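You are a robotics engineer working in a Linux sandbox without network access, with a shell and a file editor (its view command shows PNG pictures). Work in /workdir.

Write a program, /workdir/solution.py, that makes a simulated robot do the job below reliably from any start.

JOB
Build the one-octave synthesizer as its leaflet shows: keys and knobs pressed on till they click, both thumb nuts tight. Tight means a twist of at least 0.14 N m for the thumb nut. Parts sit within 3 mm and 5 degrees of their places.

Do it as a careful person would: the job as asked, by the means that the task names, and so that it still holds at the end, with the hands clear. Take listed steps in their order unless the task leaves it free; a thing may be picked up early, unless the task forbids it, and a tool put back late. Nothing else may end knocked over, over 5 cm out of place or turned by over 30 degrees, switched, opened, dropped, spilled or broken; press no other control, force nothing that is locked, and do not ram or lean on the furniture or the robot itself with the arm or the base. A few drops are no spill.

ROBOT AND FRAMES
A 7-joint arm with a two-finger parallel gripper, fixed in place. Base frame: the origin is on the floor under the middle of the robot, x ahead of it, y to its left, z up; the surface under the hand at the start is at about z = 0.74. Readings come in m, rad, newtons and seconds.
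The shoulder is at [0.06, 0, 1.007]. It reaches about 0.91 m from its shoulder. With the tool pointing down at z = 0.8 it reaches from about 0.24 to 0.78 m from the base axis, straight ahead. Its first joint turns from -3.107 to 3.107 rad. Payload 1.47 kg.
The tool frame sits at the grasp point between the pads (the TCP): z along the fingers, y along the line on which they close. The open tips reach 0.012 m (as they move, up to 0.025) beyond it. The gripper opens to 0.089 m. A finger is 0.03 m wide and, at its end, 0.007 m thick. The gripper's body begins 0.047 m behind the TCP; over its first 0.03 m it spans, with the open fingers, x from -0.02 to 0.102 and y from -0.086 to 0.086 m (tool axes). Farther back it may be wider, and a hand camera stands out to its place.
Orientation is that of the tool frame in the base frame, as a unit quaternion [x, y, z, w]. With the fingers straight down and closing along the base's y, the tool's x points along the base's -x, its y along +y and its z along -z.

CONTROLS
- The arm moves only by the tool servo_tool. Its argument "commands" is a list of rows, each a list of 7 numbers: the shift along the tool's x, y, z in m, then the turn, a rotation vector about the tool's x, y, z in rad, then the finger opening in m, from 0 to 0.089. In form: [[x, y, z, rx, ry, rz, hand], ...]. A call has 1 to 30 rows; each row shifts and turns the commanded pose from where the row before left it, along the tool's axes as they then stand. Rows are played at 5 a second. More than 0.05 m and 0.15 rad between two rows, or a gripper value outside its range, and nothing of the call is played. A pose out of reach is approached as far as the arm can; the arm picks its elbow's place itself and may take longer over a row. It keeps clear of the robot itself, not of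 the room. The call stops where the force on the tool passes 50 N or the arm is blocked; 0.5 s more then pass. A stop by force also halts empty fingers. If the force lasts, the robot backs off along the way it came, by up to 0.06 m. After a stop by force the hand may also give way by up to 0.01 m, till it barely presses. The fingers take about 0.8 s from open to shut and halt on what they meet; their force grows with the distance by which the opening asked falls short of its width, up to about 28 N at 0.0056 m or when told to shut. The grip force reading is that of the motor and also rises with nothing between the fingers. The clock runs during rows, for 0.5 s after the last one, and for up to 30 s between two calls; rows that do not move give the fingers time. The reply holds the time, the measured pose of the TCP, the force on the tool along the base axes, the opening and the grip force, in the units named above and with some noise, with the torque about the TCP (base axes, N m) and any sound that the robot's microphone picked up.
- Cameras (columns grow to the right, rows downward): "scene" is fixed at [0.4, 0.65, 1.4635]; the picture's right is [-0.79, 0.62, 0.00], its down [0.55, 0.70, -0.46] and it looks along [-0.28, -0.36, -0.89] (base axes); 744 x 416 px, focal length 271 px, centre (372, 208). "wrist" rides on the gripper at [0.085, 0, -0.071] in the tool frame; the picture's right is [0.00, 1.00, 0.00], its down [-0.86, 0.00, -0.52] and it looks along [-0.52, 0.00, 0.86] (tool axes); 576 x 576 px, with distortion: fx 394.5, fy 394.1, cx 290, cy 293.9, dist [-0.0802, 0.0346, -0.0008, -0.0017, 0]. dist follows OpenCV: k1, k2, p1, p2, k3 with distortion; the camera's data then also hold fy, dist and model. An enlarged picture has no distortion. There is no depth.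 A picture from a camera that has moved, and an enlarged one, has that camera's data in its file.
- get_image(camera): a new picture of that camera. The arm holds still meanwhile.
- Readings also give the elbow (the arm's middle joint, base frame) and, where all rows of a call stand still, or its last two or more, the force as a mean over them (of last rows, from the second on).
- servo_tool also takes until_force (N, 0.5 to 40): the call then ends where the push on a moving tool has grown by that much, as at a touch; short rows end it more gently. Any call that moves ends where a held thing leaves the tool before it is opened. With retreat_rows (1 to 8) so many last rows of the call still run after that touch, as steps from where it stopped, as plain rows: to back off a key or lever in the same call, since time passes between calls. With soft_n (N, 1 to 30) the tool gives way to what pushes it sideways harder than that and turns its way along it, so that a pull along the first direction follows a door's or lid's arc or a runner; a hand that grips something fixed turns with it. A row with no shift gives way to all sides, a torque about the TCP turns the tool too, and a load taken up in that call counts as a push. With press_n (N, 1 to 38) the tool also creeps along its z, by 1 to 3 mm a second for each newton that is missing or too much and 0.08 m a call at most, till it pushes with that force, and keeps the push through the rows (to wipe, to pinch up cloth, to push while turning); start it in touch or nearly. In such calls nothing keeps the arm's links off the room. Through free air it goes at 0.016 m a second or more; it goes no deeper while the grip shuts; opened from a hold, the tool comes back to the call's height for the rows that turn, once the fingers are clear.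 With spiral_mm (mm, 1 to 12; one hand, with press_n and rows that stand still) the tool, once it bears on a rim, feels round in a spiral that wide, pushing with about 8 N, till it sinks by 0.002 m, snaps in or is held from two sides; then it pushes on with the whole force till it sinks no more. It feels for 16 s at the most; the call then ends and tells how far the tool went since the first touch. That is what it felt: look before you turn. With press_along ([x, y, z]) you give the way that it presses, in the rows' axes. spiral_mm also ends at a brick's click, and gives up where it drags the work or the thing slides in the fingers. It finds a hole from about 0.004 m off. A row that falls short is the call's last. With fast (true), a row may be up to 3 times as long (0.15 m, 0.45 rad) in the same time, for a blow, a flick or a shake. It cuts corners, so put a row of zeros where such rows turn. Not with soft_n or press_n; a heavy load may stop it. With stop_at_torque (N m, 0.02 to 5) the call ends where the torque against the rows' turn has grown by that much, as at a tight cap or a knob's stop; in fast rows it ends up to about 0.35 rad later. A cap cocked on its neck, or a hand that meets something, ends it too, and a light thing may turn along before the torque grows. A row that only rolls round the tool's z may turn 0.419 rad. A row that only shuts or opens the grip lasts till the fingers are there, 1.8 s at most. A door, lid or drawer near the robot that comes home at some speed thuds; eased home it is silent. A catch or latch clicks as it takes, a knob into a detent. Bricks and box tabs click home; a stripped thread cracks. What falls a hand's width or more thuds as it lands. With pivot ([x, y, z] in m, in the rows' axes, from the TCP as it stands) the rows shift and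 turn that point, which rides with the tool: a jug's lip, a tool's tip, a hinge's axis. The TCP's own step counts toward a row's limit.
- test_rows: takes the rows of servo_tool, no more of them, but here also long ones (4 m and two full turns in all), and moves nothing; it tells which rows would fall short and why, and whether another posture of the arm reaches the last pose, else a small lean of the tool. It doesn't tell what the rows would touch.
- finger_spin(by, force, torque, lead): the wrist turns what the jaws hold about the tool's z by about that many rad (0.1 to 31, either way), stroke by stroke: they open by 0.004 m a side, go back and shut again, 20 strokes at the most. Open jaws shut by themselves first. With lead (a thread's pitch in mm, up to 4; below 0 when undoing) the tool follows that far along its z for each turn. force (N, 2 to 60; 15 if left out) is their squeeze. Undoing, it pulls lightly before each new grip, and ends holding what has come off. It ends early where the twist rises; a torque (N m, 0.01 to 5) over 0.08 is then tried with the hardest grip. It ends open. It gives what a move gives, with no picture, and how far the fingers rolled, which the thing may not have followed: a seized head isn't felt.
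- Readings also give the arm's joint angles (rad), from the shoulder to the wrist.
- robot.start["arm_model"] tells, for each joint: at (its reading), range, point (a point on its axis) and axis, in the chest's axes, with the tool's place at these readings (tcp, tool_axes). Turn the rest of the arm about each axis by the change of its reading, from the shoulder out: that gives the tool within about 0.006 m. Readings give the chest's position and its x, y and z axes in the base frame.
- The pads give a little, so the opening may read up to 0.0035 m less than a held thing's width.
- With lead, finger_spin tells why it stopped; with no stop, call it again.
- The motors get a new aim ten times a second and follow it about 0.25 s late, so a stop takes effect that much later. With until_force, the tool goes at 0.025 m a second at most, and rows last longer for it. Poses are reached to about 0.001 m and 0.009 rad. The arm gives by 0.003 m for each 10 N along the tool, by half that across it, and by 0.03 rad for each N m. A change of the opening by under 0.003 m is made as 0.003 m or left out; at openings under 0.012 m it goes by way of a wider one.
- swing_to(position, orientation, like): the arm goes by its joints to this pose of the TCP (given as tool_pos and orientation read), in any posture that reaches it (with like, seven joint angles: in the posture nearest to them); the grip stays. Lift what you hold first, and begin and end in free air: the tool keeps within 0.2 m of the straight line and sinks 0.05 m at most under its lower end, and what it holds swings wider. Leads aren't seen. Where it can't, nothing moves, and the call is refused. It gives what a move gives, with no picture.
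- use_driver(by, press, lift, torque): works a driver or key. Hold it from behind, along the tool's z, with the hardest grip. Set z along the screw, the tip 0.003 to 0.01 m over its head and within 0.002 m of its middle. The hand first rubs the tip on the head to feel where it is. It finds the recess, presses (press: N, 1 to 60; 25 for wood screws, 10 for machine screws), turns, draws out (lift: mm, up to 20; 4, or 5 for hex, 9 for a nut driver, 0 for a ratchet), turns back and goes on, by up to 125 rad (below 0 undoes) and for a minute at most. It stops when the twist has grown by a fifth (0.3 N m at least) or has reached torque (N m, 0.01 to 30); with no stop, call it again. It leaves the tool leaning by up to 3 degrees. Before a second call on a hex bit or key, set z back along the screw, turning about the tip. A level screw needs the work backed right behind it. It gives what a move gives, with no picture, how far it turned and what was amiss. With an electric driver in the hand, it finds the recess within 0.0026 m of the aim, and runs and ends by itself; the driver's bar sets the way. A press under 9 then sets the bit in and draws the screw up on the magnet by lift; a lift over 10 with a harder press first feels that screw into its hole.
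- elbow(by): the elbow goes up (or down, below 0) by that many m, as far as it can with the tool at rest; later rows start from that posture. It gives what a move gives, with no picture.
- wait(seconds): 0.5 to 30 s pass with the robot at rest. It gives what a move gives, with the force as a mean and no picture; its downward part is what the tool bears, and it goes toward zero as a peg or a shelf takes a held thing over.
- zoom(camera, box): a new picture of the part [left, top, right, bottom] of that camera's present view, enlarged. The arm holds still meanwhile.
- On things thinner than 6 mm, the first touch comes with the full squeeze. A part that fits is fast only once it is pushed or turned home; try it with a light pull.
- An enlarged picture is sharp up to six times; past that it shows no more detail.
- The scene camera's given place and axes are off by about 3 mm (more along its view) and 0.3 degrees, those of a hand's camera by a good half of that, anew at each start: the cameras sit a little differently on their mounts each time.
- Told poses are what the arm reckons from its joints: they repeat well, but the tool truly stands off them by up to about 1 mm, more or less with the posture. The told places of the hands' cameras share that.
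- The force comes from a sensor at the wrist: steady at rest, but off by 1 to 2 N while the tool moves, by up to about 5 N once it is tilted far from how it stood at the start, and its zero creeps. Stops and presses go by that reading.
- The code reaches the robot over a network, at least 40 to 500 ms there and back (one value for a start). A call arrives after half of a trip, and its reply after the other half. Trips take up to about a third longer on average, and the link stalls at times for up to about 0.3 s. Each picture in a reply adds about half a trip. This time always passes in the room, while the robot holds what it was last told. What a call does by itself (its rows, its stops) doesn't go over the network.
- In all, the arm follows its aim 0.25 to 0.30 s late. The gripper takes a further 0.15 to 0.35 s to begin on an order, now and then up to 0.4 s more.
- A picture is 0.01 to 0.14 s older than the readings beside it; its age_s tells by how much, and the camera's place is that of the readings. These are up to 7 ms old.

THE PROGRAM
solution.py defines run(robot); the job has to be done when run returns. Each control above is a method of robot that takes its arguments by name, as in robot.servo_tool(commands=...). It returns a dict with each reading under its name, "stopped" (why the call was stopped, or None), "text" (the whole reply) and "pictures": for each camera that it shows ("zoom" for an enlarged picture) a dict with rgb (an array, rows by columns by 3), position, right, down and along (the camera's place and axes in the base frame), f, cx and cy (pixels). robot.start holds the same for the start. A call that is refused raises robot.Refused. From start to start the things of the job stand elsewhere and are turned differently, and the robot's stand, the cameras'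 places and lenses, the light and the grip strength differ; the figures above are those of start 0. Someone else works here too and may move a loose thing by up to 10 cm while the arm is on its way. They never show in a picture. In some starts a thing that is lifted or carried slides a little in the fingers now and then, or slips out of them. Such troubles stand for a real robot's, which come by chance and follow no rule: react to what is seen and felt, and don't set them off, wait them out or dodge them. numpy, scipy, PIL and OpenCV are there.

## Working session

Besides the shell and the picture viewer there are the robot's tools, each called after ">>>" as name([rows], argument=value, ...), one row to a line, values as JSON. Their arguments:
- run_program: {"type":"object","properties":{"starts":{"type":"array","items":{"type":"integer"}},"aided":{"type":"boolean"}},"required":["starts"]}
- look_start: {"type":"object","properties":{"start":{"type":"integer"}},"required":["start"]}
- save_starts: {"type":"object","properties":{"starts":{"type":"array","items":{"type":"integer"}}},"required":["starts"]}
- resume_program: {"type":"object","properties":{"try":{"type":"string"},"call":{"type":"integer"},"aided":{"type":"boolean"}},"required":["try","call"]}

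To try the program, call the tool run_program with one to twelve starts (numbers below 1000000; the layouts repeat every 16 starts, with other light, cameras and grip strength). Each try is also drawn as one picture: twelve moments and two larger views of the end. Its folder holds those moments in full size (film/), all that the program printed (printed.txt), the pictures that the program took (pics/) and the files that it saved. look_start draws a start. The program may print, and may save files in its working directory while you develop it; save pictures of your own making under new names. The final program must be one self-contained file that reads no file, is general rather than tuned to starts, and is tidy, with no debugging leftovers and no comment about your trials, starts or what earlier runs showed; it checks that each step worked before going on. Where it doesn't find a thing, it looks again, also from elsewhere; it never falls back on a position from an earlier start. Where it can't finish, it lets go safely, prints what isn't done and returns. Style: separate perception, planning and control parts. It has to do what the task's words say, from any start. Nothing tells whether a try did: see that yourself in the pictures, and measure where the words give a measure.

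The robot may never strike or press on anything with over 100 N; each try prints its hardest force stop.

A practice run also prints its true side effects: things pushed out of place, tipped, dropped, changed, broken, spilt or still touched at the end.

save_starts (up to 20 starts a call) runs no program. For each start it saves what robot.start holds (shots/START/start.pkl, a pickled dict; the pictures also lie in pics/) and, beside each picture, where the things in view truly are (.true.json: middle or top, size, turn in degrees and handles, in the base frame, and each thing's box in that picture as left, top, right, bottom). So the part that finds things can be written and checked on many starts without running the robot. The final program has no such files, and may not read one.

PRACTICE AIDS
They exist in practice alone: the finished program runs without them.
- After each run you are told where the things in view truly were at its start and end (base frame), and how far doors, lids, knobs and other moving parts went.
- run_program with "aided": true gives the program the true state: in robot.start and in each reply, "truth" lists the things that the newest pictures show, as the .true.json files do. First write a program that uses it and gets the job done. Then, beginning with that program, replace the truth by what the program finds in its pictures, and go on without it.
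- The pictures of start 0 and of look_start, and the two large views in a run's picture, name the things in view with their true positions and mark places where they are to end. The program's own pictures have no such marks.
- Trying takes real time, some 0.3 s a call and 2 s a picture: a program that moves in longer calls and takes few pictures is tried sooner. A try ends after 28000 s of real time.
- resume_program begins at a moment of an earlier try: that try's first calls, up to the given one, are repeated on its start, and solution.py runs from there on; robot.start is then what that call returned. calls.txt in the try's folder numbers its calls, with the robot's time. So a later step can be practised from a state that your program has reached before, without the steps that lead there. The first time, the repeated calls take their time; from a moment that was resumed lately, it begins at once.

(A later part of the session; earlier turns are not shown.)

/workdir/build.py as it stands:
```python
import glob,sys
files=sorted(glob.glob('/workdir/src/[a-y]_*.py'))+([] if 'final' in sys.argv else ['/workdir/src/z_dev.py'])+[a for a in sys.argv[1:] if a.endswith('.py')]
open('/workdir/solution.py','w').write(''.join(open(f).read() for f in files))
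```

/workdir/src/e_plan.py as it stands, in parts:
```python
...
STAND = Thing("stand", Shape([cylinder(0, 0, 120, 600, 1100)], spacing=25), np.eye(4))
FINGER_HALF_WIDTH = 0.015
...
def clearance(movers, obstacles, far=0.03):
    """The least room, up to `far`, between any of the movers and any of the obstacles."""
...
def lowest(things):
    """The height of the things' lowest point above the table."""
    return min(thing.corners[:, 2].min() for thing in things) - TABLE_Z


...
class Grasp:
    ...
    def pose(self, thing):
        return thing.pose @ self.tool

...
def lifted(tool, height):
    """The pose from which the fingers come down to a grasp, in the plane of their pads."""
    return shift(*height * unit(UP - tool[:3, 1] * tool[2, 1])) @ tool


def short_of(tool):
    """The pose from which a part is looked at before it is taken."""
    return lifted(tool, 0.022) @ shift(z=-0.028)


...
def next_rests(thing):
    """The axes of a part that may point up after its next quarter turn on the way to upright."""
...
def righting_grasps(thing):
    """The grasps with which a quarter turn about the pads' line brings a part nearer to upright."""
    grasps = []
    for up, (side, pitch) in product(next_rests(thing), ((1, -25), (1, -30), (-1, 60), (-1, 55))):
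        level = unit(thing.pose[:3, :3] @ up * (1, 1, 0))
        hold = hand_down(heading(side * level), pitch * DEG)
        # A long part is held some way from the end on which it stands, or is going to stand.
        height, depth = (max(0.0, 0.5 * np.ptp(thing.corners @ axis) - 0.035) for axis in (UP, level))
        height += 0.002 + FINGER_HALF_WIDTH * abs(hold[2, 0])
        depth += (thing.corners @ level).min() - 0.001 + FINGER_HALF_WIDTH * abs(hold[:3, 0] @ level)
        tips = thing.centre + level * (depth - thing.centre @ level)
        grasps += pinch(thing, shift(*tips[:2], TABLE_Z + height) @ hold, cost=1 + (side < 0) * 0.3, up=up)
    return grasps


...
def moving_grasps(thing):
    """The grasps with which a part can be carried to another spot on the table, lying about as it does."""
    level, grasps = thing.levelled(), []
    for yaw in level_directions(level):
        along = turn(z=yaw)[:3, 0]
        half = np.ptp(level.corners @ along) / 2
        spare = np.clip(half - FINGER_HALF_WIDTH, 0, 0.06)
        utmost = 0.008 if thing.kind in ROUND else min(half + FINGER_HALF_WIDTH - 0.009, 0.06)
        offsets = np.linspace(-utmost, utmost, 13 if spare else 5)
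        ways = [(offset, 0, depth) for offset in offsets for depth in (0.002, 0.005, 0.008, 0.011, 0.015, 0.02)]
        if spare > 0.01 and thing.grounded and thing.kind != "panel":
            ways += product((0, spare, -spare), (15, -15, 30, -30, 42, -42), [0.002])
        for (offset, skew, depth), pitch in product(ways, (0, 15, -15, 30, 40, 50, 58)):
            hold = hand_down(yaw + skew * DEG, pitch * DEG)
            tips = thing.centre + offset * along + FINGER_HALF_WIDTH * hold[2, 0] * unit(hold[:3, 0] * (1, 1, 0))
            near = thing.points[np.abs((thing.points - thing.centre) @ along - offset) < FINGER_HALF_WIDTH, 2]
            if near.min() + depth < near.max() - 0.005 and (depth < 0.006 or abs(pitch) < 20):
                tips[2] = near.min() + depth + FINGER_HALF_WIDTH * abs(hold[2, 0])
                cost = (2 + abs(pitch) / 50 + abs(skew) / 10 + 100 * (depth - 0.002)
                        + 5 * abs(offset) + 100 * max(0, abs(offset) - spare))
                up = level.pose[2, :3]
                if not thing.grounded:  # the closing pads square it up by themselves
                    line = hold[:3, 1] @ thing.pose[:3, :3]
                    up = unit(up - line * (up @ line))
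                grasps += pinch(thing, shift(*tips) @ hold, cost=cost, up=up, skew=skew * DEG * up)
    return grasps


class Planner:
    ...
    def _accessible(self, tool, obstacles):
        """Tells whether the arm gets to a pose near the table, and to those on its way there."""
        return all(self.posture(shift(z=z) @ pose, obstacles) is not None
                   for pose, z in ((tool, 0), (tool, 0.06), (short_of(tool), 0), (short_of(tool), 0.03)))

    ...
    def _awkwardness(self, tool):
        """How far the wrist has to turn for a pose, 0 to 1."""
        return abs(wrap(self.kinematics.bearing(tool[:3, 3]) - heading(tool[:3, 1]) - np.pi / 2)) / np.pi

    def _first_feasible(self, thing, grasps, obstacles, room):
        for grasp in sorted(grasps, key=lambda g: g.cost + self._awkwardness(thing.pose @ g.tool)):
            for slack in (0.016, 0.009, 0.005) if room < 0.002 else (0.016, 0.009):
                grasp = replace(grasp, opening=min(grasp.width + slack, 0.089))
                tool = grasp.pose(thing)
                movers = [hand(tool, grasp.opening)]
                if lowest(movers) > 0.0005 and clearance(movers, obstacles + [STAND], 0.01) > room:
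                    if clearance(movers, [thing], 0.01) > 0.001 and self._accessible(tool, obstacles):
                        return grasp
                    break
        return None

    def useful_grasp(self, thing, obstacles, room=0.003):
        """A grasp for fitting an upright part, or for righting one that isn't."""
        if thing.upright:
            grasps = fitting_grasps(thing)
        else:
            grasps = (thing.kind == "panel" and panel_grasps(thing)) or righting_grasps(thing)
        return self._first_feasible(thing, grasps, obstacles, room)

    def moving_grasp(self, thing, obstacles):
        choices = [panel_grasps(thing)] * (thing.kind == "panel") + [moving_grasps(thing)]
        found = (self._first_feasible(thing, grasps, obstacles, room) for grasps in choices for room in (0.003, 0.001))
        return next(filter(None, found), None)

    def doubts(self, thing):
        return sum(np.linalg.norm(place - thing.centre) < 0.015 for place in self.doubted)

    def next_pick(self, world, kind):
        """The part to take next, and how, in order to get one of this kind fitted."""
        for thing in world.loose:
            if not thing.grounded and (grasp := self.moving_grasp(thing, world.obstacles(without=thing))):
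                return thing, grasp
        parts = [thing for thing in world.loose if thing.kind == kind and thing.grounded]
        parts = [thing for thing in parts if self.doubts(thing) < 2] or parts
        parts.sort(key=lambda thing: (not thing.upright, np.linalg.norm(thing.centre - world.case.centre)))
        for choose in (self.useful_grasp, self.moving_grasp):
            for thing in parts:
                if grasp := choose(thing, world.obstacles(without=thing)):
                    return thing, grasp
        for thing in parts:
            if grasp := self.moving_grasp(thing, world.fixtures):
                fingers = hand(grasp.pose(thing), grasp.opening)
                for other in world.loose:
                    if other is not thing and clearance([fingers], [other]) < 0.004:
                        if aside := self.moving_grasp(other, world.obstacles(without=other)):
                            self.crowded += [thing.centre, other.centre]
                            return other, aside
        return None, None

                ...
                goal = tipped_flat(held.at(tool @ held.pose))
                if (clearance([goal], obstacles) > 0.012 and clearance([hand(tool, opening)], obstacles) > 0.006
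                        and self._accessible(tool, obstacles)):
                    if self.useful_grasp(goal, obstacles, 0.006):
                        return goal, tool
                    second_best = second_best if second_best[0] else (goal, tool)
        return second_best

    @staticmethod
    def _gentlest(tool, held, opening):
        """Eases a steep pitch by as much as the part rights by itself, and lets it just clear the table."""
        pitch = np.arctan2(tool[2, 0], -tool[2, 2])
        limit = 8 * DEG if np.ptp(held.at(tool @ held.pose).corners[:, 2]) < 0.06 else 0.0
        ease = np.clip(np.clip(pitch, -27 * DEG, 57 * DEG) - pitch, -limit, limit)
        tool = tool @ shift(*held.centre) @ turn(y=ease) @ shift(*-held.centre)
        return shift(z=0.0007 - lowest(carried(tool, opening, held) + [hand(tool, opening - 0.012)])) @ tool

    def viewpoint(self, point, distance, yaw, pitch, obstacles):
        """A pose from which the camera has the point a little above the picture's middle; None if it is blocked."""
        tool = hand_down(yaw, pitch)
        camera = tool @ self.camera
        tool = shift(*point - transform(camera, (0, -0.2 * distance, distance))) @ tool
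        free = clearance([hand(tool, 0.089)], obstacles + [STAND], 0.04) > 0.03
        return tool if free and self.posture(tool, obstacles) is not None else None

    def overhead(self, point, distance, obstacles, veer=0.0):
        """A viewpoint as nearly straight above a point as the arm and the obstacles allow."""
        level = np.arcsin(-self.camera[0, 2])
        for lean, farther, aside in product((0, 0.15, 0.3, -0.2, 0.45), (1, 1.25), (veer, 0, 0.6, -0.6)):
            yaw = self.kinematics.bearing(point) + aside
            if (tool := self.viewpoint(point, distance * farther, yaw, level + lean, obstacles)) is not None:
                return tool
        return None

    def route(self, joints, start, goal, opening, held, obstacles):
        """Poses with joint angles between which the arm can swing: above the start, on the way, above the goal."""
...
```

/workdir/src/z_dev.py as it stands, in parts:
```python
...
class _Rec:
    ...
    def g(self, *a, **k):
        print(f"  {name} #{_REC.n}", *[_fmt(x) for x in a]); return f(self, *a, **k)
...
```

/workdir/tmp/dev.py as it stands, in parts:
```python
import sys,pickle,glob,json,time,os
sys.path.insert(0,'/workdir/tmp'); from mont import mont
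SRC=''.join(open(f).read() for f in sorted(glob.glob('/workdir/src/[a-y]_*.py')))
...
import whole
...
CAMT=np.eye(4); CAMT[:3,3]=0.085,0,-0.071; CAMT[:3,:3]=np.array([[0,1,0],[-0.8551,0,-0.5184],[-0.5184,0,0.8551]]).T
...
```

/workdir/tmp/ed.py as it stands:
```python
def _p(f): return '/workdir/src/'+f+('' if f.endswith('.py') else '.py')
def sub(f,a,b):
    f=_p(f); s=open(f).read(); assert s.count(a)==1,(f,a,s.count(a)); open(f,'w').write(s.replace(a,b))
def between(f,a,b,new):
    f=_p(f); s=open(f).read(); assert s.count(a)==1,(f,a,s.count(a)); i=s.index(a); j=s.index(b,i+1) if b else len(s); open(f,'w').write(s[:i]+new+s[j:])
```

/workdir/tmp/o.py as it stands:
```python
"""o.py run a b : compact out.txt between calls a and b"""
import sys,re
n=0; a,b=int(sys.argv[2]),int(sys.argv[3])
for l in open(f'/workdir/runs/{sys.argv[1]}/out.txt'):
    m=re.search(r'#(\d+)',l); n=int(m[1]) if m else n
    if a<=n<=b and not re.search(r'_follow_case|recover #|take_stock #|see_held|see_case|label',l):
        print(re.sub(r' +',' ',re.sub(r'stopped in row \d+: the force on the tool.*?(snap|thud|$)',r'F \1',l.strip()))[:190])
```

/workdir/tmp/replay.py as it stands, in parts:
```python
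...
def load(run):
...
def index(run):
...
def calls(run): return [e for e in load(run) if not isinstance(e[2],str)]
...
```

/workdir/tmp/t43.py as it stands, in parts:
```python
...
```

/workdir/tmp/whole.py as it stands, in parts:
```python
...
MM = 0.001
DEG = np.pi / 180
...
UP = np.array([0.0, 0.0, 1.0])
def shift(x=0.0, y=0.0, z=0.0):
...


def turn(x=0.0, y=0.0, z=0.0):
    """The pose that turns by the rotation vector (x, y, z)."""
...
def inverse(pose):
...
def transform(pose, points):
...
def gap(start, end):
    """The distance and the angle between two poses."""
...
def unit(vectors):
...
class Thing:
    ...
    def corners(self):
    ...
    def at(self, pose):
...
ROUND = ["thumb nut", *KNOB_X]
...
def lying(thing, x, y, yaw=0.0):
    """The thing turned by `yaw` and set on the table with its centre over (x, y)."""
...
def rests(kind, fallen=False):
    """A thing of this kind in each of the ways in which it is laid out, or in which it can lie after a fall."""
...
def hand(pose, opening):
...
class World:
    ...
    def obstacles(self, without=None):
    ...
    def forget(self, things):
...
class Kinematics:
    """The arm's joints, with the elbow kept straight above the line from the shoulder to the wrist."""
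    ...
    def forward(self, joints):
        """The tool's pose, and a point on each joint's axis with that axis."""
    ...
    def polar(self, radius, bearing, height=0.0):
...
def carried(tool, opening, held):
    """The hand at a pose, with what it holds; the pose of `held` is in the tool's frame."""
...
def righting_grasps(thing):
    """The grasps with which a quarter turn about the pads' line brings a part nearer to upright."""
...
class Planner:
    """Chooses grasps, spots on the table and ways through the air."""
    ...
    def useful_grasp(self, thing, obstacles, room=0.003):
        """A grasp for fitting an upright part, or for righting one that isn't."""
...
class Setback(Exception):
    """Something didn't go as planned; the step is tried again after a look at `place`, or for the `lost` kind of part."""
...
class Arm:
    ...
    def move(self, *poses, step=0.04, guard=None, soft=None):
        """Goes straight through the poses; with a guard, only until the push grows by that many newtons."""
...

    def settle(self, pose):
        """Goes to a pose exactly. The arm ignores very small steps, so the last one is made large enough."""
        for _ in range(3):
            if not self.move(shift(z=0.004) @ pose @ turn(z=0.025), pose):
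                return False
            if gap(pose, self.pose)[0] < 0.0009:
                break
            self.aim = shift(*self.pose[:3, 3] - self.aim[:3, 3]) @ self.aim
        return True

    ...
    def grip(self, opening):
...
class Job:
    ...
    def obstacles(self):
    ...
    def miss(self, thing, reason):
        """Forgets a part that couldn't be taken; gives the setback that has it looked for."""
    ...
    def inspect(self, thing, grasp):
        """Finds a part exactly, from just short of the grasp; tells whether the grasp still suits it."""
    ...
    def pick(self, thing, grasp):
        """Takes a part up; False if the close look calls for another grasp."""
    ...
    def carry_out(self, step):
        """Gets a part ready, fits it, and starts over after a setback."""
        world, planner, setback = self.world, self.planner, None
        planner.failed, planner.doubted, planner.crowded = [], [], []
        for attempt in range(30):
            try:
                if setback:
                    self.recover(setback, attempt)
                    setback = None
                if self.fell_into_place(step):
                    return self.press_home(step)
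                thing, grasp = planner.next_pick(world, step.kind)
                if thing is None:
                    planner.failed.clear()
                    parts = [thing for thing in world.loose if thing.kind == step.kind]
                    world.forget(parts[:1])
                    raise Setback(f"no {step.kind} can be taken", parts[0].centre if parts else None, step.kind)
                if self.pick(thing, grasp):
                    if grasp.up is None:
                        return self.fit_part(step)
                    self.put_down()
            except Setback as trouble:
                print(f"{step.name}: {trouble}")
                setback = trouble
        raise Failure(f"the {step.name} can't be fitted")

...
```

```bash
cd /workdir && cat > tmp/oo.sh <<'E'
#!/bin/bash
python3 /workdir/tmp/o.py $@ | grep -v 'REFUSED\|see_gripped\|^put_down\|^lower_into\|^press_home\|^tighten\|^at #\|finger_spin\|w0.0 $\|w0.0 F $\|snap' | sed 's/stock .* views; missing {} extra {} lost.*//; s/ odd .*//; s/thumb nut/nut/g; s/ out of the fingers//; s/search \[\([0-9.]*\),[^]]*\]/search \1/' | grep . | cut -c1-130
E
chmod +x tmp/oo.sh; tmp/oo.sh 024_start52 1250 1852 | head -70; grep -n 'passes\|50 N' runs/024_start52/out.txt runs/024_start52/calls.txt | head -3 | cut -c1-250; python3 - <<'E'
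import sys; sys.path.insert(0,'tmp')
from d import *
L=R.calls('024_start52'); LL=pickle.load(open('runs/024_start52/log.pkl','rb'))
k=0
for i,(name,a,r) in enumerate(LL):
    if isinstance(r,str) and k<11:
        k+=1; prev=[x[2] for x in LL[:i] if not isinstance(x[2],str) and 'tool_pos' in x[2]][-1]
        print(i,np.round(prev['tool_pos'],3),np.round(prev['joint angles'],2),'->',np.round(a['position'],3),np.round(a['like'],2))
    elif not isinstance(r,str) and 'ft_force' in r and ('50' in (r.get('stopped') or '') or np.linalg.norm(r['ft_force'])>30): print('F',i,name,r['stopped'],r['ft_force'],r['tool_pos'])
E
```

```text
red knob: no red knob can be taken
survey #1269
search 0.72 <red knob [ 642.7 -241.9 750. ] up[0.01 0.09 1. ] y-27.1>
pick #1316 <red knob [ 642.7 -241.9 750. ] up[0.01 0.09 1. ] y-27.1> <w19.1 o35 c3.94 k0>
fit #1320 inspect red knob s1.00 mm[ 0.1 -0.8 0. ] deg[ 0. 0. -0.]
#1330 servo_tool t2133.5 z35.6 F[-0.7, -0.6, 0.6] w0.0187 F 
pick #1333 <red knob [ 598.7 -240.8 749.1] up[0. 0. 1.] y-130.0> <w19.2 o35 c0.00 k0>
fit #1337 inspect red knob s1.00 mm[ 0.5 -1.9 0. ] deg[-0. -0. 0.]
DROP red knob 1345 [-41. 45. 105.]
red knob: the red knob slipped
search 0.76 <red knob [ 553.1 -129.8 749.1] up[0. 0. 1.] y144.3>
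pick #1361 <red knob [ 553.3 -130. 749.1] up[0. 0. 1.] y90.0> <w19.2 o35 c2.42 k0>
fit #1366 inspect red knob s0.95 mm[-2.2 0.8 0. ] deg[0. 0. 0.]
#1367 servo_tool t2187.4 z59.3 F[-1.6, -0.8, 1.7] w0.0349 F 
#1368 servo_tool t2188.5 z59.5 F[-1.0, -0.7, 0.2] w0.0349 F 
red knob: the fingers met something beside the red knob
search 0.77 <red knob [ 552.5 -129.4 749.1] up[-0. -0. 1.] y139.2>
pick #1382 <red knob [ 552.8 -130. 749.1] up[0. 0. 1.] y90.0> <w19.2 o35 c2.84 k0>
fit #1387 inspect red knob s0.98 mm[-1.8 0.7 0. ] deg[0. 0. 0.]
pick #1399 <red knob [ 577.5 -115.1 749.1] up[-0. -0. 1.] y90.0> <w19.2 o35 c0.00 k0>
fit #1403 inspect red knob s1.00 mm[ 0.3 -0.2 0. ] deg[0. 0. 0.]
pick #1436 <yellow knob [ 324.4 -103.8 749.1] up[0. 0. 1.] y90.0> <w19.2 o35 c0.00 k0>
fit #1440 inspect yellow knob s1.00 mm[-0.5 0.8 0. ] deg[0. 0. 0.]
DROP yellow knob 1448 [-20. 17. 107.]
yellow knob: the yellow knob slipped
search 0.6 <yellow knob [ 467.5 -120.7 785.4] up[0.02 0.01 1. ] y105.8>
pick #1464 <yellow knob [ 467.5 -120.7 785.4] up[0.02 0.01 1. ] y105.8> <w19.1 o35 c3.20 k0>
fit #1468 inspect yellow knob s0.92 mm[-0.4 0.5 -1.4] deg[ 0.1 1.3 -0.1]
#1471 servo_tool t2334.2 z77.1 F[-0.7, -0.4, 1.4] w0.0 stopped in row 1: the held thing left the too
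yellow knob: the fingers didn't get the yellow knob
search 0.61 <yellow knob [ 468.6 -124. 784.7] up[0.02 0.02 1. ] y103.7>
pick #1488 <yellow knob [ 468.6 -124. 784.7] up[0.02 0.02 1. ] y103.7> <w19.1 o35 c3.20 k0>
fit #1492 inspect yellow knob s1.00 mm[ 0.6 -0.3 -1. ] deg[-0.7 0.9 -0.1]
#1501 servo_tool t2385.2 z70.3 F[-0.9, 0.0, 0.1] w0.0 stopped in row 3: the held thing left the too
yellow knob: the yellow knob slipped
search 0.71 <yellow knob [628. -4.3 749.8] up[0. 1. 0.] y61.9>
pick #1516 <yellow knob [628. -4.3 749.8] up[0. 1. 0.] y61.9> <w17.8 o34 c2.00 k0>
fit #1520 inspect yellow knob s0.76 mm[-0.9 0.1 0. ] deg[-0. -0. 3.3]
pick #1532 <yellow knob [589.5 -26. 749.8] up[0. 1. 0.] y-16.8> <w19.2 o35 c1.00 k0>
fit #1536 inspect yellow knob s1.00 mm[0.8 0.8 0. ] deg[-0. -0. -0.3]
pick #1548 <yellow knob [587.1 -55.4 749.1] up[-0. -0. 1.] y90.0> <w19.2 o35 c0.00 k0>
fit #1554 inspect yellow knob s1.00 mm[-0.4 5. 0. ] deg[ 0. 0. -0.]
#1572 servo_tool t2484.9 z87.8 F[-0.8, -0.8, 0.5] w0.0184 F 
#1574 servo_tool t2493.9 z78.6 F[-0.3, -0.5, 1.0] w0.0184 stopped in row 2: it sank and bears again, or
pick #1593 <green knob [ 598.3 -383.5 749.1] up[0. 0. 1.] y90.0> <w19.2 o35 c0.00 k0>
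fit #1597 inspect green knob s0.95 mm[-2.6 0.8 0. ] deg[0. 0. 0.]
#1605 swing_to t2537.3 z137.9 F[0.2, -0.2, 0.6] w0.0 the held thing left the tool; the commanded p thud
green knob: the green knob slipped
search 0.65 <green knob [ 556.8 -208.2 749.1] up[-0. 0. 1.] y139.1>
pick #1619 <green knob [ 557.1 -207.8 749.1] up[0. 0. 1.] y90.0> <w19.2 o35 c2.42 k0>
fit #1624 inspect green knob s0.93 mm[-1. -0.6 0.7] deg[-39. 83.8 39. ]
green knob: no green knob can be taken
search 0.66 <green knob [ 555.7 -208.1 751.2] up[0.13 0.57 0.81] y154.5>
pick #1637 <green knob [ 555.7 -208.1 751.2] up[0.13 0.57 0.81] y154.5> <w23.3 o39 c2.42 k0>
fit #1642 inspect green knob s0.58 mm[ 0.6 -1.1 -0.1] deg[-0.6 -1.1 -0.2]
pick #1654 <green knob [ 583.7 -209.5 749.1] up[ 0. -0. 1.] y30.0> <w19.2 o35 c0.00 k0>
fit #1660 inspect green knob s1.00 mm[-6.3 -0.3 0.7] deg[80.8 39.8 -5.9]
pick #1660 <green knob [ 577.4 -209.7 749.8] up[-1. 0. 0.] y22.5> <w19.2 o35 c1.00 k0>
fit #1665 inspect green knob s0.96 mm[-0.3 1.3 0. ] deg[-0. -0. -1.6]
pick #1677 <green knob [ 581.1 -205.8 749.1] up[ 0. -0. 1.] y-30.0> <w19.2 o35 c0.00 k0>
fit #1683 inspect green knob s0.95 mm[1.7 4.9 0. ] deg[ 0. -0. -0.]
pick #1716 <blue knob [ 310.5 -521.4 749.1] up[0. 0. 1.] y90.0> <w19.2 o35 c0.00 k0>
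fit #1720 inspect blue knob s0.97 mm[-1. 1.2 0. ] deg[0. 0. 0.]
DROP blue knob 1728 [ 93. 22. 107.]
blue knob: the blue knob slipped
search 0.82 <blue knob [ 497.4 -278.3 750.9] up[0.02 0.04 1. ] y123.4>
pick #1744 <blue knob [ 497.2 -277.9 749.1] up[0. 0. 1.] y90.0> <w19.2 o35 c0.00 k0>
fit #1749 inspect blue knob s0.89 mm[-0.6 1.5 0. ] deg[0. 0. 0.]
#1765 servo_tool t2785.9 z88.6 F[-0.6, -0.2, 0.3] w0.0187 F 
The synthesizer is built.
45 [ 0.388 -0.05   0.955] [-0.15 -0.9   0.    2.99 -0.    0.51  0.  ] -> [ 0.213 -0.185  1.055] [-0.88 -1.42  0.    2.85  0.    1.16 -0.  ]
49 [ 0.298 -0.16   1.021] [-0.58 -1.22 -0.01  2.91 -0.01  0.9   0.  ] -> [ 0.257 -0.178  1.039] [-0.73 -1.31  0.    2.88 -0.    1.03  0.  ]
51 [ 0.256 -0.178  1.04 ] [-0.55 -1.33 -0.13  2.88 -0.21  1.05  0.17] -> [ 0.213 -0.185  1.055] [-0.88 -1.42  0.    2.85  0.    1.16 -0.  ]
152 [ 0.343 -0.382  0.915] [-1.08  0.02 -0.04  2.25  0.69  0.87  1.34] -> [ 0.341 -0.313  0.913] [-1.08 -0.06  0.    2.99 -0.45 -0.8   0.11]
762 [ 0.389 -0.049  0.955] [-0.15 -0.89  0.    2.99  0.    0.5  -0.  ] -> [ 0.185 -0.223  0.995] [-1.5  -1.07  0.    2.84  0.55  1.25 -1.43]
765 [ 0.307 -0.169  0.958] [-0.67 -0.96 -0.02  2.93  0.2   0.8  -0.56] -> [ 0.26  -0.198  0.965] [-0.96 -1.    0.    2.9   0.33  0.95 -0.86]
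767 [ 0.26  -0.198  0.965] [-0.77 -1.02 -0.18  2.91  0.12  0.92 -0.69] -> [ 0.219 -0.215  0.977] [-1.23 -1.03  0.    2.87  0.44  1.1  -1.14]
769 [ 0.219 -0.214  0.977] [-0.85 -1.1  -0.33  2.89  0.06  1.01 -0.82] -> [ 0.185 -0.223  0.995] [-1.5  -1.07  0.    2.84  0.55  1.25 -1.43]
773 [ 0.186 -0.223  0.995] [-0.82 -1.25 -0.53  2.88 -0.1   1.09 -0.85] -> [ 0.282 -0.127  0.995] [-0.96 -1.07  0.    2.84  0.55  1.25 -1.43]
774 [ 0.186 -0.223  0.995] [-0.82 -1.25 -0.53  2.88 -0.1   1.09 -0.85] -> [ 0.202 -0.206  0.999] [-0.85 -1.21 -0.42  2.87  0.03  1.12 -0.96]
776 [ 0.202 -0.206  0.998] [-0.75 -1.26 -0.5   2.87 -0.08  1.13 -0.87] -> [ 0.22  -0.188  1.   ] [-0.88 -1.18 -0.32  2.86  0.16  1.16 -1.08]
F 1435 servo_tool stopped in row 3: the force on the tool passed its limit at 50 N (the readings are from after the stop); the commanded pose is now the measured one [-1.6, -0.8, 1.7] [0.5546, -0.1297, 0.7995]
```

```bash
cd /workdir && cat > tmp/t44.py <<'E'
from d import *
rows=[]
for r in sorted(glob.glob('runs/02[1-4]_*')):
    LL=pickle.load(open(r+'/log.pkl','rb')); K=Kinematics(LL[0][2]); prevref=False; cnt=0
    for i,(name,a,res) in enumerate(LL):
        if name=='swing_to':
            q=np.array(a['like']); tool,piv,_=K.forward(q); ref=isinstance(res,str); cnt+=ref
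            prev=[x[2] for x in LL[max(0,i-12):i] if not isinstance(x[2],str) and 'tool_pos' in x[2]][-1]
            h=hand(tool,0.089).points; 
            pq=np.array(prev['joint angles'])
            if abs(pq[2])<0.05: rows.append([ref,q[1],q[3],q[5],np.linalg.norm(piv[5]-K.shoulder),np.linalg.norm(h-K.shoulder,axis=1).min(),np.linalg.norm(h[:,:2]-K.shoulder[:2],axis=1).min(),pq[3],pq[1]])
    print(r[-11:],cnt,end='; ')
A=np.array(rows,float); print(); print(len(A),A[:,0].sum())
print(np.round(A[A[:,0]>0][:,1:][::max(1,int(A[:,0].sum())//25)],2))
for c,name in ((1,'q2'),(2,'q4'),(4,'wrist'),(5,'hand')):
    qs=np.percentile(A[:,c],[0,0.5,1,2,4,8,50,92,96,98,99,100]); print(name,[f"{lo:.2f}:{A[(A[:,c]>=lo)&(A[:,c]<=hi),0].mean():.2f}" for lo,hi in zip(qs,qs[1:])])
E
python3 tmp/t44.py
```

```text
021_start35 2; 021_start36 4; 021_start37 2; 021_start39 2; 021_start41 4; 021_start43 2; 021_start46 6; 022_start48 2; 022_start49 4; 022_start50 4; 022_start51 2; 023_start48 3; 023_start49 2; 023_start50 3; 023_start51 2; 024_start49 2; 024_start51 3; 024_start52 68; 024_start53 4; 
3084 58.0
[[ 0.07  2.81 -0.74  0.24  0.24  0.24  2.05  0.17]
 [-1.42  2.85  1.16  0.22  0.18  0.07  2.79 -0.59]
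 [ 0.08  2.8  -0.75  0.24  0.24  0.24  1.49  0.54]
 [ 0.34  2.39 -0.59  0.36  0.36  0.36  0.55  1.08]
 [ 0.22  2.57 -0.68  0.31  0.3   0.3   1.34  0.62]
 [ 0.24  2.95 -1.03  0.2   0.19  0.18  2.53 -0.04]
 [-1.26  2.85  1.08  0.23  0.19  0.1   2.84 -1.12]
 [-0.    2.92 -0.77  0.21  0.21  0.21  1.68  0.4 ]
 [-0.07  2.78  1.02  0.25  0.24  0.23  2.36  0.08]
 [ 0.07  2.82 -0.74  0.23  0.24  0.24  1.5   0.51]
 [ 0.16  2.68 -0.72  0.28  0.27  0.27  1.58  0.45]
 [ 0.07  2.81 -0.74  0.24  0.24  0.24  2.05  0.17]
 [ 0.78  1.51  1.47  0.55  0.5   0.48  2.3   0.22]
 [-0.02  2.94 -0.82  0.2   0.19  0.19  2.31 -0.05]
 [ 0.    2.9  -0.77  0.21  0.21  0.21  2.29 -0.04]
 [ 0.32  2.02  0.36  0.45  0.41  0.41  0.57  1.07]
 [ 0.07  2.81 -0.74  0.24  0.24  0.24  2.05  0.17]
 [-0.07  2.78  1.02  0.25  0.24  0.23  2.36  0.08]
 [ 0.07  2.81 -0.74  0.24  0.24  0.24  2.06  0.16]
 [ 0.73  1.37  1.37  0.57  0.55  0.55  0.98  0.85]
 [-1.31  2.88  1.03  0.22  0.19  0.09  2.91 -1.22]
 [-1.07  2.84  1.25  0.23  0.16  0.15  2.99 -0.89]
 [-0.76  2.84  0.93  0.23  0.22  0.2   2.8  -0.59]
 [-1.    2.9   0.95  0.21  0.2   0.16  2.93 -0.96]
 [-0.78  2.79  1.11  0.24  0.21  0.2   2.67 -0.56]
 [-1.    2.9   0.95  0.21  0.2   0.16  2.93 -0.96]
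 [-1.07  2.94  0.94  0.2   0.19  0.14  2.96 -1.02]
 [-1.    2.9   0.95  0.21  0.2   0.16  2.94 -0.97]
 [ 0.1   2.75 -0.75  0.25  0.25  0.24  1.5   0.55]]
q2 ['-1.42:0.06', '-1.42:0.07', '-1.42:0.16', '-1.18:0.16', '-0.91:0.02', '-0.64:0.02', '0.13:0.01', '0.77:0.01', '0.94:0.06', '1.03:0.00', '1.11:0.00']
q4 ['0.57:0.00', '0.69:0.00', '0.77:0.00', '0.90:0.06', '1.07:0.00', '1.35:0.01', '2.24:0.02', '2.87:0.08', '2.91:0.08', '2.99:0.00', '2.99:0.03']
wrist ['0.17:0.00', '0.18:0.06', '0.18:0.00', '0.18:0.08', '0.21:0.08', '0.22:0.02', '0.40:0.01', '0.58:0.00', '0.61:0.06', '0.63:0.00', '0.64:0.00']
hand ['0.13:0.06', '0.16:0.27', '0.17:0.13', '0.18:0.21', '0.21:0.04', '0.24:0.02', '0.40:0.00', '0.58:0.03', '0.60:0.00', '0.62:0.00', '0.64:0.00']
```

```bash
cd /workdir && cat > tmp/e1.py <<'E'
from ed import *
between('e_plan', '''    grasps = []
    for up, (side, pitch)''', '''        level = unit(''', '''    # A round part pops out from between the pads' corners, so it is taken more squarely and let tip the last bit.
    ways = ((1, -12), (1, -17)) if thing.kind in ROUND else ((1, -25), (1, -30), (-1, 60), (-1, 55))
    grasps = []
    for up, (side, pitch) in product(next_rests(thing), ways):
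''')
sub('e_plan', '''        limit = 8 * DEG if np.ptp(held.at(tool @ held.pose).corners[:, 2]) < 0.06 else 0.0
''', '''        limit = (22 if held.kind in ROUND else 8) * DEG * (np.ptp(held.at(tool @ held.pose).corners[:, 2]) < 0.06)
''')
sub('e_plan', '(0.002, 0.005, 0.008, 0.011, 0.015, 0.02)]', '(0.002, 0.005, 0.008, 0.0115, 0.015, 0.02)]')
between('e_plan', '''            if near.min() + depth <''', '''                cost = (2''', '''            tips[2] = near.min() + depth + FINGER_HALF_WIDTH * abs(hold[2, 0])
            if thing.kind in ROUND:  # the pads only touch it along its middle
                under = (thing.centre - tips) @ along * hold[2, 0] / (hold[:3, 0] @ along)
                firm = tips[2] + under < near.max() - 0.006 and abs((thing.centre - tips) @ along) < 0.009
            else:
                firm = near.min() + depth < near.max() - 0.005
            if firm and (depth < 0.006 or abs(pitch) < 20):
''')
between('e_plan', '    def _first_feasible', '    def useful_grasp', '''    @staticmethod
    def has_room(thing, grasp, obstacles, room):
        """Tells whether the open hand keeps off the obstacles on its way to a grasp."""
        tool = grasp.pose(thing)
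        hands = (hand(pose, grasp.opening) for pose in (tool, lifted(tool, 0.024), short_of(tool)))
        return all(clearance([one], obstacles + [STAND], 0.01) > room for one in hands)

    def _first_feasible(self, thing, grasps, obstacles, room):
        for grasp in sorted(grasps, key=lambda g: g.cost + self._awkwardness(thing.pose @ g.tool)):
            for slack in (0.016, 0.009, 0.005) if room < 0.002 else (0.016, 0.009):
                grasp = replace(grasp, opening=min(grasp.width + slack, 0.089))
                tool = grasp.pose(thing)
                movers = [hand(tool, grasp.opening)]
                if lowest(movers) > 0.0005 and self.has_room(thing, grasp, obstacles, room):
                    if clearance(movers, [thing], 0.01) > 0.001 and self._accessible(tool, obstacles):
                        return grasp
                    break
        return None

''')
between('e_plan', '''        parts = [thing for thing in world.loose if thing.kind == kind and thing.grounded]''', '''        for thing in parts:
            if grasp := self.moving_grasp(thing, world.fixtures):''', '''        parts = [thing for thing in world.loose if thing.kind == kind and thing.grounded]
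        parts.sort(key=lambda thing: (not thing.upright, np.linalg.norm(thing.centre - world.case.centre)))
        fresh = [thing for thing in parts if self.doubts(thing) < 2]
        for choose, things in ((self.useful_grasp, fresh), (self.moving_grasp, fresh + parts), (self.useful_grasp, parts)):
            for thing in things:
                if grasp := choose(thing, world.obstacles(without=thing)):
                    return thing, grasp
''')
E
sed -n '/def next_pick/,/def set_down/p' src/e_plan.py | tail -14
```

```text
            for thing in parts:
                if grasp := choose(thing, world.obstacles(without=thing)):
                    return thing, grasp
        for thing in parts:
            if grasp := self.moving_grasp(thing, world.fixtures):
                fingers = hand(grasp.pose(thing), grasp.opening)
                for other in world.loose:
                    if other is not thing and clearance([fingers], [other]) < 0.004:
                        if aside := self.moving_grasp(other, world.obstacles(without=other)):
                            self.crowded += [thing.centre, other.centre]
                            return other, aside
        return None, None

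    def set_down(self, world, held, up, tool_now):
```

```bash
cd /workdir && python3 - <<'E'
s=open('tmp/e1.py').read()
i=s.index("between('e_plan', '''            if near.min() + depth <"); j=s.index("between('e_plan', '    def _first_feasible'")
s=s[:i]+'''sub('e_plan', """    tool = tips @ shift(0, y[between]""", """    if thing.kind in ROUND:  # the pads touch it only along its middle, and it pops out if that is near their rim
        x, _, z = transform(inverse(tips) @ thing.pose, np.outer((4, 9, 14.8), UP) * MM).T
        if np.maximum(np.abs(x) - FINGER_HALF_WIDTH, z).min() > -0.003:
            return []
    tool = tips @ shift(0, y[between]""")
'''+s[j:]
s=s.replace('''    # A round part pops out from between the pads' corners, so it is taken more squarely and let tip the last bit.
''','''    # A round part is taken more squarely, and tips the last bit by itself.
''')
s=s.replace('''        hands = (hand(pose, grasp.opening) for pose in (tool, lifted(tool, 0.024), short_of(tool)))
''','''        hands = (hand(tool, grasp.opening), hand(lifted(tool, 0.024), grasp.opening),
                 hand(short_of(tool), max(grasp.opening, LOOKING_GAP)))
''')
s+='''
sub('e_plan', """FINGER_HALF_WIDTH = 0.015
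""", """FINGER_HALF_WIDTH = 0.015
LOOKING_GAP = 0.04  # the opening at which the fingers leave a part in plain view
""")
sub('e_plan', """                            return other, aside
        return None, None
""", """                            return other, aside
        for thing in parts:  # up against the leaflet, without the margin that its shape has
            others = [other.at(other.pose @ shift(y=0.01 * (other is world.leaflet))) for other in world.obstacles(thing)]
            if grasp := self.moving_grasp(thing, others):
                return thing, grasp
        return None, None
""")
sub('g_job', """        arm.grip(max(grasp.opening, 0.04))
        if not self.inspect(thing, grasp):
            return False
""", """        arm.grip(max(grasp.opening, LOOKING_GAP))
        others = [other for other in self.world.obstacles(without=thing) if other is not self.world.leaflet]
        if not (self.inspect(thing, grasp) and self.planner.has_room(thing, grasp, others, 0.0005)):
            return False
""")
sub('g_job', """        arm.opening = grasp.opening
        arm.settle(lifted(tool, 0.024))
        arm.move(tool, step=0.005, guard=4)
""", """        arm.grip(grasp.opening)
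        if arm.settle(lifted(tool, 0.024)):
            arm.move(tool, step=0.005, guard=4)
""")
sub('g_job', """        if gap(arm.aim, goal)[0] > 0.002:
            arm.move(goal)
""", """        if gap(arm.aim, goal)[0] > 0.002:
            arm.move(goal, guard=12 if lowest(carried(goal, arm.width, arm.held)) < 0.07 else None)
""")
sub('f_control', "@ turn(z=0.025), pose):", "@ turn(z=0.025), pose, guard=12):")
sub('g_job', """                    world.forget(parts[:1])
                    raise Setback(f"no {step.kind} can be taken", parts[0].centre if parts else None, step.kind)
""", """                    world.forget(parts := parts[attempt % max(1, len(parts)):][:1])
                    raise Setback(f"no {step.kind} can be taken", parts[0].centre if parts else None, step.kind)
""")
'''
open('tmp/e1.py','w').write(s)
E
cd tmp && python3 e1.py && cd .. && python3 tmp/t43.py 024_start49:1075 | cut -c1-100 | tail -9; cat tmp/t13.py
```

```text
   ('case', 'loose') 1
   ('case', 'loose', 'acc') 1
(Thing(kind='thumb nut', shape=<whole.Shape object at 0x7f1b81f2f020>, pose=array([[ 0.019,  1.   , 
       [ 1.   , -0.019,  0.   ,  0.39 ],
       [ 0.   , -0.   , -1.   ,  0.755],
       [ 0.   ,  0.   ,  0.   ,  1.   ]]), evidence=0.0), Grasp(tool=array([[-0.956,  0.   ,  0.292,
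       [-0.   , -1.   ,  0.   ,  0.   ],
       [ 0.292,  0.   ,  0.956, -0.016],
       [ 0.   ,  0.   ,  0.   ,  1.   ]]), width=np.float64(0.02100000000000013), middle=array([-0.0
from dev import *
N={'knob panel':'panel','black piano key':'black key','white cf piano key':'CF key','white dga piano key':'DGA key','white eb piano key':'EB key','white end piano key':'END key','thumb nut':'thumb nut'}
def layout(s,side=1):
    d=json.load(open(glob.glob(f'/workdir/shots/{s}/pics/*scene.true.json')[0])); d=d if isinstance(d,list) else d.get('things',d); out=[]
    for o in d:
        k=N[o['name']]; m=Thing(k,SHAPES[k],np.eye(4))
        if k=='black key' and o['tilt']>45: m=m.at(turn(y=side*90*DEG))
        out.append(lying(m,*o['centre'][:2],o['yaw']*DEG))
    return out
if __name__=='__main__':
  for s in range(16):
    st=pickle.load(open(f'/workdir/shots/{s}/start.pkl','rb')); K=Kinematics(st); P=Planner(K,CAMT); out=[]; t0=time.time()
    th=layout(s)
    for t in th:
        obs=[o for o in th if o is not t]
        if P.useful_grasp(t,obs): continue
        g=P.moving_grasp(t,obs); tool=g and g.pose(t)
        out.append(f"{t.kind[:5]} r{K.radius(t.centre):.2f} "+(f"p{np.degrees(np.arctan2(tool[2,0],-tool[2,2])):.0f} k{g.skew/DEG:.0f} w{g.width*1000:.0f}" if g else 'NONE'))
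    print(s,'%.0fs'%(time.time()-t0),out)
```

```bash
cd /workdir && cat > tmp/e1.py <<'E'
from ed import *
sub('f_control', "@ turn(z=0.025), pose, guard=12):", "@ turn(z=0.025), pose, guard=guard):")
sub('f_control', "def settle(self, pose):", "def settle(self, pose, guard=None):")
sub('g_job', "        if arm.settle(lifted(tool, 0.024)):", "        if arm.settle(lifted(tool, 0.024), guard=10):")
between('g_job', "                    world.forget(parts :=", "                if self.pick(", '''                    if parts:
                        raise self.miss(parts[attempt % len(parts)], f"no {step.kind} can be taken")
                    raise Setback(f"no {step.kind} is in sight", lost=step.kind)
''')
E
cd tmp && python3 e1.py && cd .. && sed -i 's/g.skew\/DEG/np.linalg.norm(g.skew)\/DEG/' tmp/t13.py && python3 tmp/t13.py && cat > tmp/t45.py <<'E'
from t13 import *
st=pickle.load(open('/workdir/shots/0/start.pkl','rb')); K=Kinematics(st); P=Planner(K,CAMT)
for kind in ('thumb nut','red knob'):
    for m in rests(kind,True)[1:]:
        o=''
        for r in (0.3,0.45,0.6,0.7):
            for yaw in range(0,360,45):
                t=lying(m,*K.polar(r,0.3)[:2],yaw*DEG); o+='u' if P.useful_grasp(t,[]) else 'm' if P.moving_grasp(t,[]) else '-'
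            o+=' '
        g=[g for g in righting_grasps(t)][0]; print(kind,m.pose[2,2].round(),o,len(righting_grasps(t)))
E
python3 tmp/t45.py
```

```text
0 1s ['black r0.72 p15 k0 w72', 'DGA k r0.73 p0 k0 w23']
1 0s ['black r0.63 p0 k0 w28']
2 1s ['black r0.78 p15 k0 w28', 'black r0.84 p40 k0 w72']
3 1s ['black r0.65 p-0 k0 w28', 'DGA k r0.75 p0 k0 w23']
4 1s ['black r0.73 p15 k0 w72', 'CF ke r0.20 p30 k0 w16', 'END k r0.42 p0 k0 w23']
5 1s ['black r0.70 p-0 k0 w72', 'black r0.64 p0 k0 w72', 'black r0.75 p15 k0 w72']
6 1s ['black r0.69 p0 k0 w72', 'CF ke r0.50 p0 k0 w16']
7 1s ['black r0.83 p30 k0 w28', 'EB ke r0.71 p0 k0 w16', 'DGA k r0.79 p15 k0 w23', 'DGA k r0.71 p0 k0 w10']
8 4s ['black r0.25 p0 k0 w72', 'DGA k r0.76 p15 k0 w10', 'CF ke r0.83 p40 k15 w25', 'DGA k r0.83 p40 k0 w10', 'EB ke r0.78 p30 k0 w16']
9 1s ['black r0.79 p15 k0 w28', 'black r0.70 p-0 k0 w28']
10 0s []
11 1s ['black r0.77 p15 k0 w28', 'EB ke r0.61 p0 k0 w16']
12 1s ['black r0.26 p0 k0 w72', 'black r0.70 p-0 k0 w28']
13 1s ['panel r0.73 p0 k0 w56', 'black r0.68 p0 k0 w72']
14 1s ['black r0.34 p0 k0 w72', 'black r0.66 p-0 k0 w28', 'black r0.66 p0 k0 w28']
15 1s ['black r0.61 p0 k0 w72', 'DGA k r0.74 p0 k0 w10']
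thumb nut 0.0 uuuummuu uuuuuuuu uuuuuuuu mmmuuuum  2
thumb nut -1.0 uuuuuuuu uuuuuuuu uuuuuuuu uuuuuuuu  8
red knob 0.0 uuuummuu uuuuuuuu uuuuuuuu mmmuuuum  2
red knob -1.0 uuuuuuuu uuuuuuuu uuuuuuuu uuuuuuuu  8
```

```bash
cd /workdir && python3 build.py tmp/x_panel.py && rm -rf bak/src_025 && cp -r src bak/src_025
```

```text
(no output)
```

>>> run_program(starts=[49,54,55,56], aided=true)

```text
start 49: the program ran to its end; ended at 2723 s after 1681 calls; force stops 0; side effects: none; picture: runs/025_start49/film.png
truly, at the start (base frame, m): knob panel middle [0.735, -0.035, 0.746], turned 115.0 degrees; black piano key middle [0.636, -0.094, 0.746], turned 57.0 degrees; black piano key middle [0.563, -0.035, 0.746], turned -45.0 degrees; black piano key middle [0.604, 0.315, 0.746], turned 77.0 degrees; black piano key middle [0.372, 0.141, 0.746], turned -29.0 degrees; black piano key middle [0.508, 0.038, 0.746], turned 117.0 degrees; white cf piano key middle [0.48, 0.557, 0.749], turned -40.0 degrees; white dga piano key middle [0.202, 0.401, 0.749], turned -44.0 degrees; white eb piano key middle [0.257, 0.226, 0.749], turned -131.0 degrees; white cf piano key middle [0.118, 0.423, 0.749], turned 95.0 degrees; white dga piano key middle [0.323, 0.544, 0.749], turned -25.0 degrees; white dga piano key middle [0.308, 0.341, 0.749], turned -42.0 degrees; white eb piano key middle [0.19, 0.593, 0.749], turned -40.0 degrees; white end piano key middle [0.261, 0.391, 0.749], turned -52.0 degrees; thumb nut middle [0.668, 0.261, 0.747], turned -157.0 degrees; thumb nut middle [0.545, 0.379, 0.747], turned 178.0 degrees
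truly, at the end (base frame, m): knob panel middle [0.495, 0.297, 0.781], turned -45.0 degrees; black piano key middle [0.48, 0.249, 0.77], turned -45.0 degrees; black piano key middle [0.464, 0.265, 0.77], turned -45.0 degrees; black piano key middle [0.497, 0.232, 0.77], turned -45.0 degrees; black piano key middle [0.414, 0.315, 0.77], turned -45.0 degrees; black piano key middle [0.43, 0.298, 0.77], turned -45.0 degrees; white cf piano key middle [0.39, 0.308, 0.765], turned -45.0 degrees; white dga piano key middle [0.457, 0.241, 0.765], turned -45.0 degrees; white eb piano key middle [0.423, 0.275, 0.765], turned -45.0 degrees; white cf piano key middle [0.44, 0.258, 0.765], turned -45.0 degrees; white dga piano key middle [0.473, 0.225, 0.765], turned -45.0 degrees; white dga piano key middle [0.407, 0.291, 0.765], turned -45.0 degrees; white eb piano key middle [0.49, 0.208, 0.765], turned -45.0 degrees; white end piano key middle [0.507, 0.192, 0.765], turned -45.0 degrees; thumb nut middle [0.575, 0.226, 0.794], turned 13.0 degrees; thumb nut middle [0.424, 0.376, 0.794], turned -85.0 degrees
DROP blue knob 1484 [ 84.  42. 107.] | blue knob: the blue knob slipped out of the fingers | blue knob: the blue knob isn't down in its place | blue knob: no blue knob can be taken | The synthesizer is built. | cpu 199.144337498

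start 54: the program ran to its end; ended at 2645 s after 1572 calls; force stops 1, the hardest at 50 N; side effects: none; picture: runs/025_start54/film.png
truly, at the start (base frame, m): knob panel middle [0.432, -0.351, 0.746], turned -99.0 degrees; black piano key middle [0.311, -0.136, 0.746], turned -43.0 degrees; black piano key middle [0.31, -0.317, 0.746], turned 58.0 degrees; black piano key middle [0.436, -0.573, 0.746], turned -50.0 degrees; black piano key middle [0.321, -0.423, 0.746], turned 30.0 degrees; black piano key middle [0.561, -0.412, 0.746], turned 152.0 degrees; white cf piano key middle [0.546, 0.129, 0.749], turned 95.0 degrees; white dga piano key middle [0.466, 0.281, 0.749], turned -98.0 degrees; white eb piano key middle [0.408, 0.145, 0.749], turned -161.0 degrees; white cf piano key middle [0.323, 0.242, 0.749], turned 178.0 degrees; white dga piano key middle [0.697, 0.269, 0.749], turned -166.0 degrees; white dga piano key middle [0.582, -0.016, 0.749], turned 0.0 degrees; white eb piano key middle [0.532, 0.185, 0.749], turned -86.0 degrees; white end piano key middle [0.3, 0.052, 0.749], turned -171.0 degrees; thumb nut middle [0.332, 0.152, 0.747], turned -27.0 degrees; thumb nut middle [0.61, -0.243, 0.747], turned -48.0 degrees
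truly, at the end (base frame, m): knob panel middle [0.511, -0.09, 0.781], turned -90.0 degrees; black piano key middle [0.466, -0.019, 0.77], turned -90.0 degrees; black piano key middle [0.466, -0.043, 0.77], turned -90.0 degrees; black piano key middle [0.466, -0.137, 0.77], turned -90.0 degrees; black piano key middle [0.466, -0.09, 0.77], turned -90.0 degrees; black piano key middle [0.466, -0.113, 0.77], turned -90.0 degrees; white cf piano key middle [0.445, -0.078, 0.765], turned -90.0 degrees; white dga piano key middle [0.445, -0.102, 0.765], turned -90.0 degrees; white eb piano key middle [0.445, -0.055, 0.765], turned -90.0 degrees; white cf piano key middle [0.445, -0.008, 0.765], turned -90.0 degrees; white dga piano key middle [0.445, -0.125, 0.765], turned -90.0 degrees; white dga piano key middle [0.445, -0.031, 0.765], turned -90.0 degrees; white eb piano key middle [0.445, -0.149, 0.765], turned -90.0 degrees; white end piano key middle [0.445, -0.172, 0.765], turned -90.0 degrees; thumb nut middle [0.517, 0.017, 0.794], turned -90.0 degrees; thumb nut middle [0.517, -0.196, 0.794], turned -179.0 degrees
DROP green knob 1378 [ 45.  40. 108.] | green knob: the green knob slipped out of the fingers | DROP blue knob 1485 [ 82.  38. 130.] | blue knob: the blue knob slipped out of the fingers | The synthesizer is built. | cpu 139.501940183

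start 55: the program ran to its end; ended at 4253 s after 3191 calls; force stops 0; side effects: none; picture: runs/025_start55/film.png
truly, at the start (base frame, m): knob panel middle [0.708, 0.168, 0.746], turned -52.0 degrees; black piano key middle [0.663, 0.057, 0.746], turned -144.0 degrees; black piano key middle [0.755, -0.036, 0.746], turned 139.0 degrees; black piano key middle [0.585, 0.173, 0.746], turned 58.0 degrees; black piano key middle [0.612, -0.011, 0.746], turned -117.0 degrees; black piano key middle [0.884, 0.124, 0.746], turned 71.0 degrees; white cf piano key middle [0.125, 0.565, 0.749], turned 125.0 degrees; white dga piano key middle [0.145, 0.447, 0.749], turned -144.0 degrees; white eb piano key middle [0.235, 0.692, 0.749], turned 117.0 degrees; white cf piano key middle [0.208, 0.539, 0.749], turned -48.0 degrees; white dga piano key middle [0.374, 0.727, 0.749], turned -32.0 degrees; white dga piano key middle [0.503, 0.556, 0.749], turned -143.0 degrees; white eb piano key middle [0.346, 0.562, 0.749], turned -86.0 degrees; white end piano key middle [0.248, 0.483, 0.749], turned -24.0 degrees; thumb nut middle [0.377, 0.302, 0.747], turned 177.0 degrees; thumb nut middle [0.606, 0.463, 0.747], turned -178.0 degrees
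truly, at the end (base frame, m): knob panel middle [0.531, 0.404, 0.781], turned -45.0 degrees; black piano key middle [0.466, 0.405, 0.77], turned -46.0 degrees; black piano key middle [0.516, 0.355, 0.77], turned -45.0 degrees; black piano key middle [0.45, 0.422, 0.77], turned -45.0 degrees; black piano key middle [0.499, 0.372, 0.77], turned -45.0 degrees; black piano key middle [0.533, 0.339, 0.77], turned -45.0 degrees; white cf piano key middle [0.476, 0.365, 0.765], turned -45.0 degrees; white dga piano key middle [0.443, 0.398, 0.765], turned -45.0 degrees; white eb piano key middle [0.526, 0.315, 0.765], turned -45.0 degrees; white cf piano key middle [0.426, 0.415, 0.765], turned -45.0 degrees; white dga piano key middle [0.509, 0.332, 0.765], turned -45.0 degrees; white dga piano key middle [0.492, 0.348, 0.765], turned -45.0 degrees; white eb piano key middle [0.459, 0.382, 0.765], turned -45.0 degrees; white end piano key middle [0.542, 0.299, 0.765], turned -45.0 degrees; thumb nut middle [0.435, 0.437, 0.785], turned 110.0 degrees; thumb nut middle [0.46, 0.483, 0.794], turned 158.0 degrees
right thumb nut: no thumb nut can be taken | right thumb nut: no thumb nut can be taken | right thumb nut: no thumb nut can be taken | Gave up: the right thumb nut can't be fitted | Not done: right thumb nut, red knob, yellow knob, green knob, blue knob | cpu 435.56110161699996

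start 56: the program ran to its end; ended at 2865 s after 1400 calls; force stops 0; side effects: none; picture: runs/025_start56/film.png
truly, at the start (base frame, m): knob panel middle [0.554, 0.006, 0.746], turned -94.0 degrees; black piano key middle [0.433, -0.053, 0.746], turned -54.0 degrees; black piano key middle [0.349, 0.185, 0.746], turned 4.0 degrees; black piano key middle [0.411, -0.146, 0.746], turned 79.0 degrees; black piano key middle [0.311, -0.036, 0.746], turned -146.0 degrees; black piano key middle [0.42, 0.11, 0.746], turned -85.0 degrees; white cf piano key middle [0.571, 0.463, 0.749], turned -59.0 degrees; white dga piano key middle [0.461, 0.646, 0.749], turned 87.0 degrees; white eb piano key middle [0.39, 0.565, 0.749], turned 49.0 degrees; white cf piano key middle [0.507, 0.697, 0.749], turned 86.0 degrees; white dga piano key middle [0.424, 0.428, 0.749], turned -75.0 degrees; white dga piano key middle [0.608, 0.625, 0.749], turned 91.0 degrees; white eb piano key middle [0.625, 0.54, 0.749], turned -99.0 degrees; white end piano key middle [0.331, 0.424, 0.749], turned 8.0 degrees; thumb nut middle [0.426, 0.491, 0.747], turned -81.0 degrees; thumb nut middle [0.505, -0.173, 0.747], turned -55.0 degrees
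truly, at the end (base frame, m): knob panel middle [0.561, 0.26, 0.781], turned -90.0 degrees; black piano key middle [0.516, 0.307, 0.77], turned -90.0 degrees; black piano key middle [0.517, 0.33, 0.77], turned -90.0 degrees; black piano key middle [0.516, 0.26, 0.77], turned -90.0 degrees; black piano key middle [0.516, 0.213, 0.77], turned -90.0 degrees; black piano key middle [0.516, 0.236, 0.77], turned -90.0 degrees; white cf piano key middle [0.495, 0.342, 0.765], turned -90.0 degrees; white dga piano key middle [0.495, 0.225, 0.765], turned -90.0 degrees; white eb piano key middle [0.495, 0.295, 0.765], turned -90.0 degrees; white cf piano key middle [0.495, 0.272, 0.765], turned -90.0 degrees; white dga piano key middle [0.495, 0.319, 0.765], turned -90.0 degrees; white dga piano key middle [0.495, 0.248, 0.765], turned -90.0 degrees; white eb piano key middle [0.495, 0.201, 0.765], turned -90.0 degrees; white end piano key middle [0.494, 0.178, 0.765], turned -90.0 degrees; thumb nut middle [0.567, 0.366, 0.794], turned 105.0 degrees; thumb nut middle [0.567, 0.153, 0.794], turned -76.0 degrees
green knob: the green knob slipped out of the fingers | green knob: the green knob isn't where it was seen | DROP blue knob 1322 [ 53.  45. 108.] | blue knob: the blue knob slipped out of the fingers | The synthesizer is built. | cpu 134.22461077199998
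```

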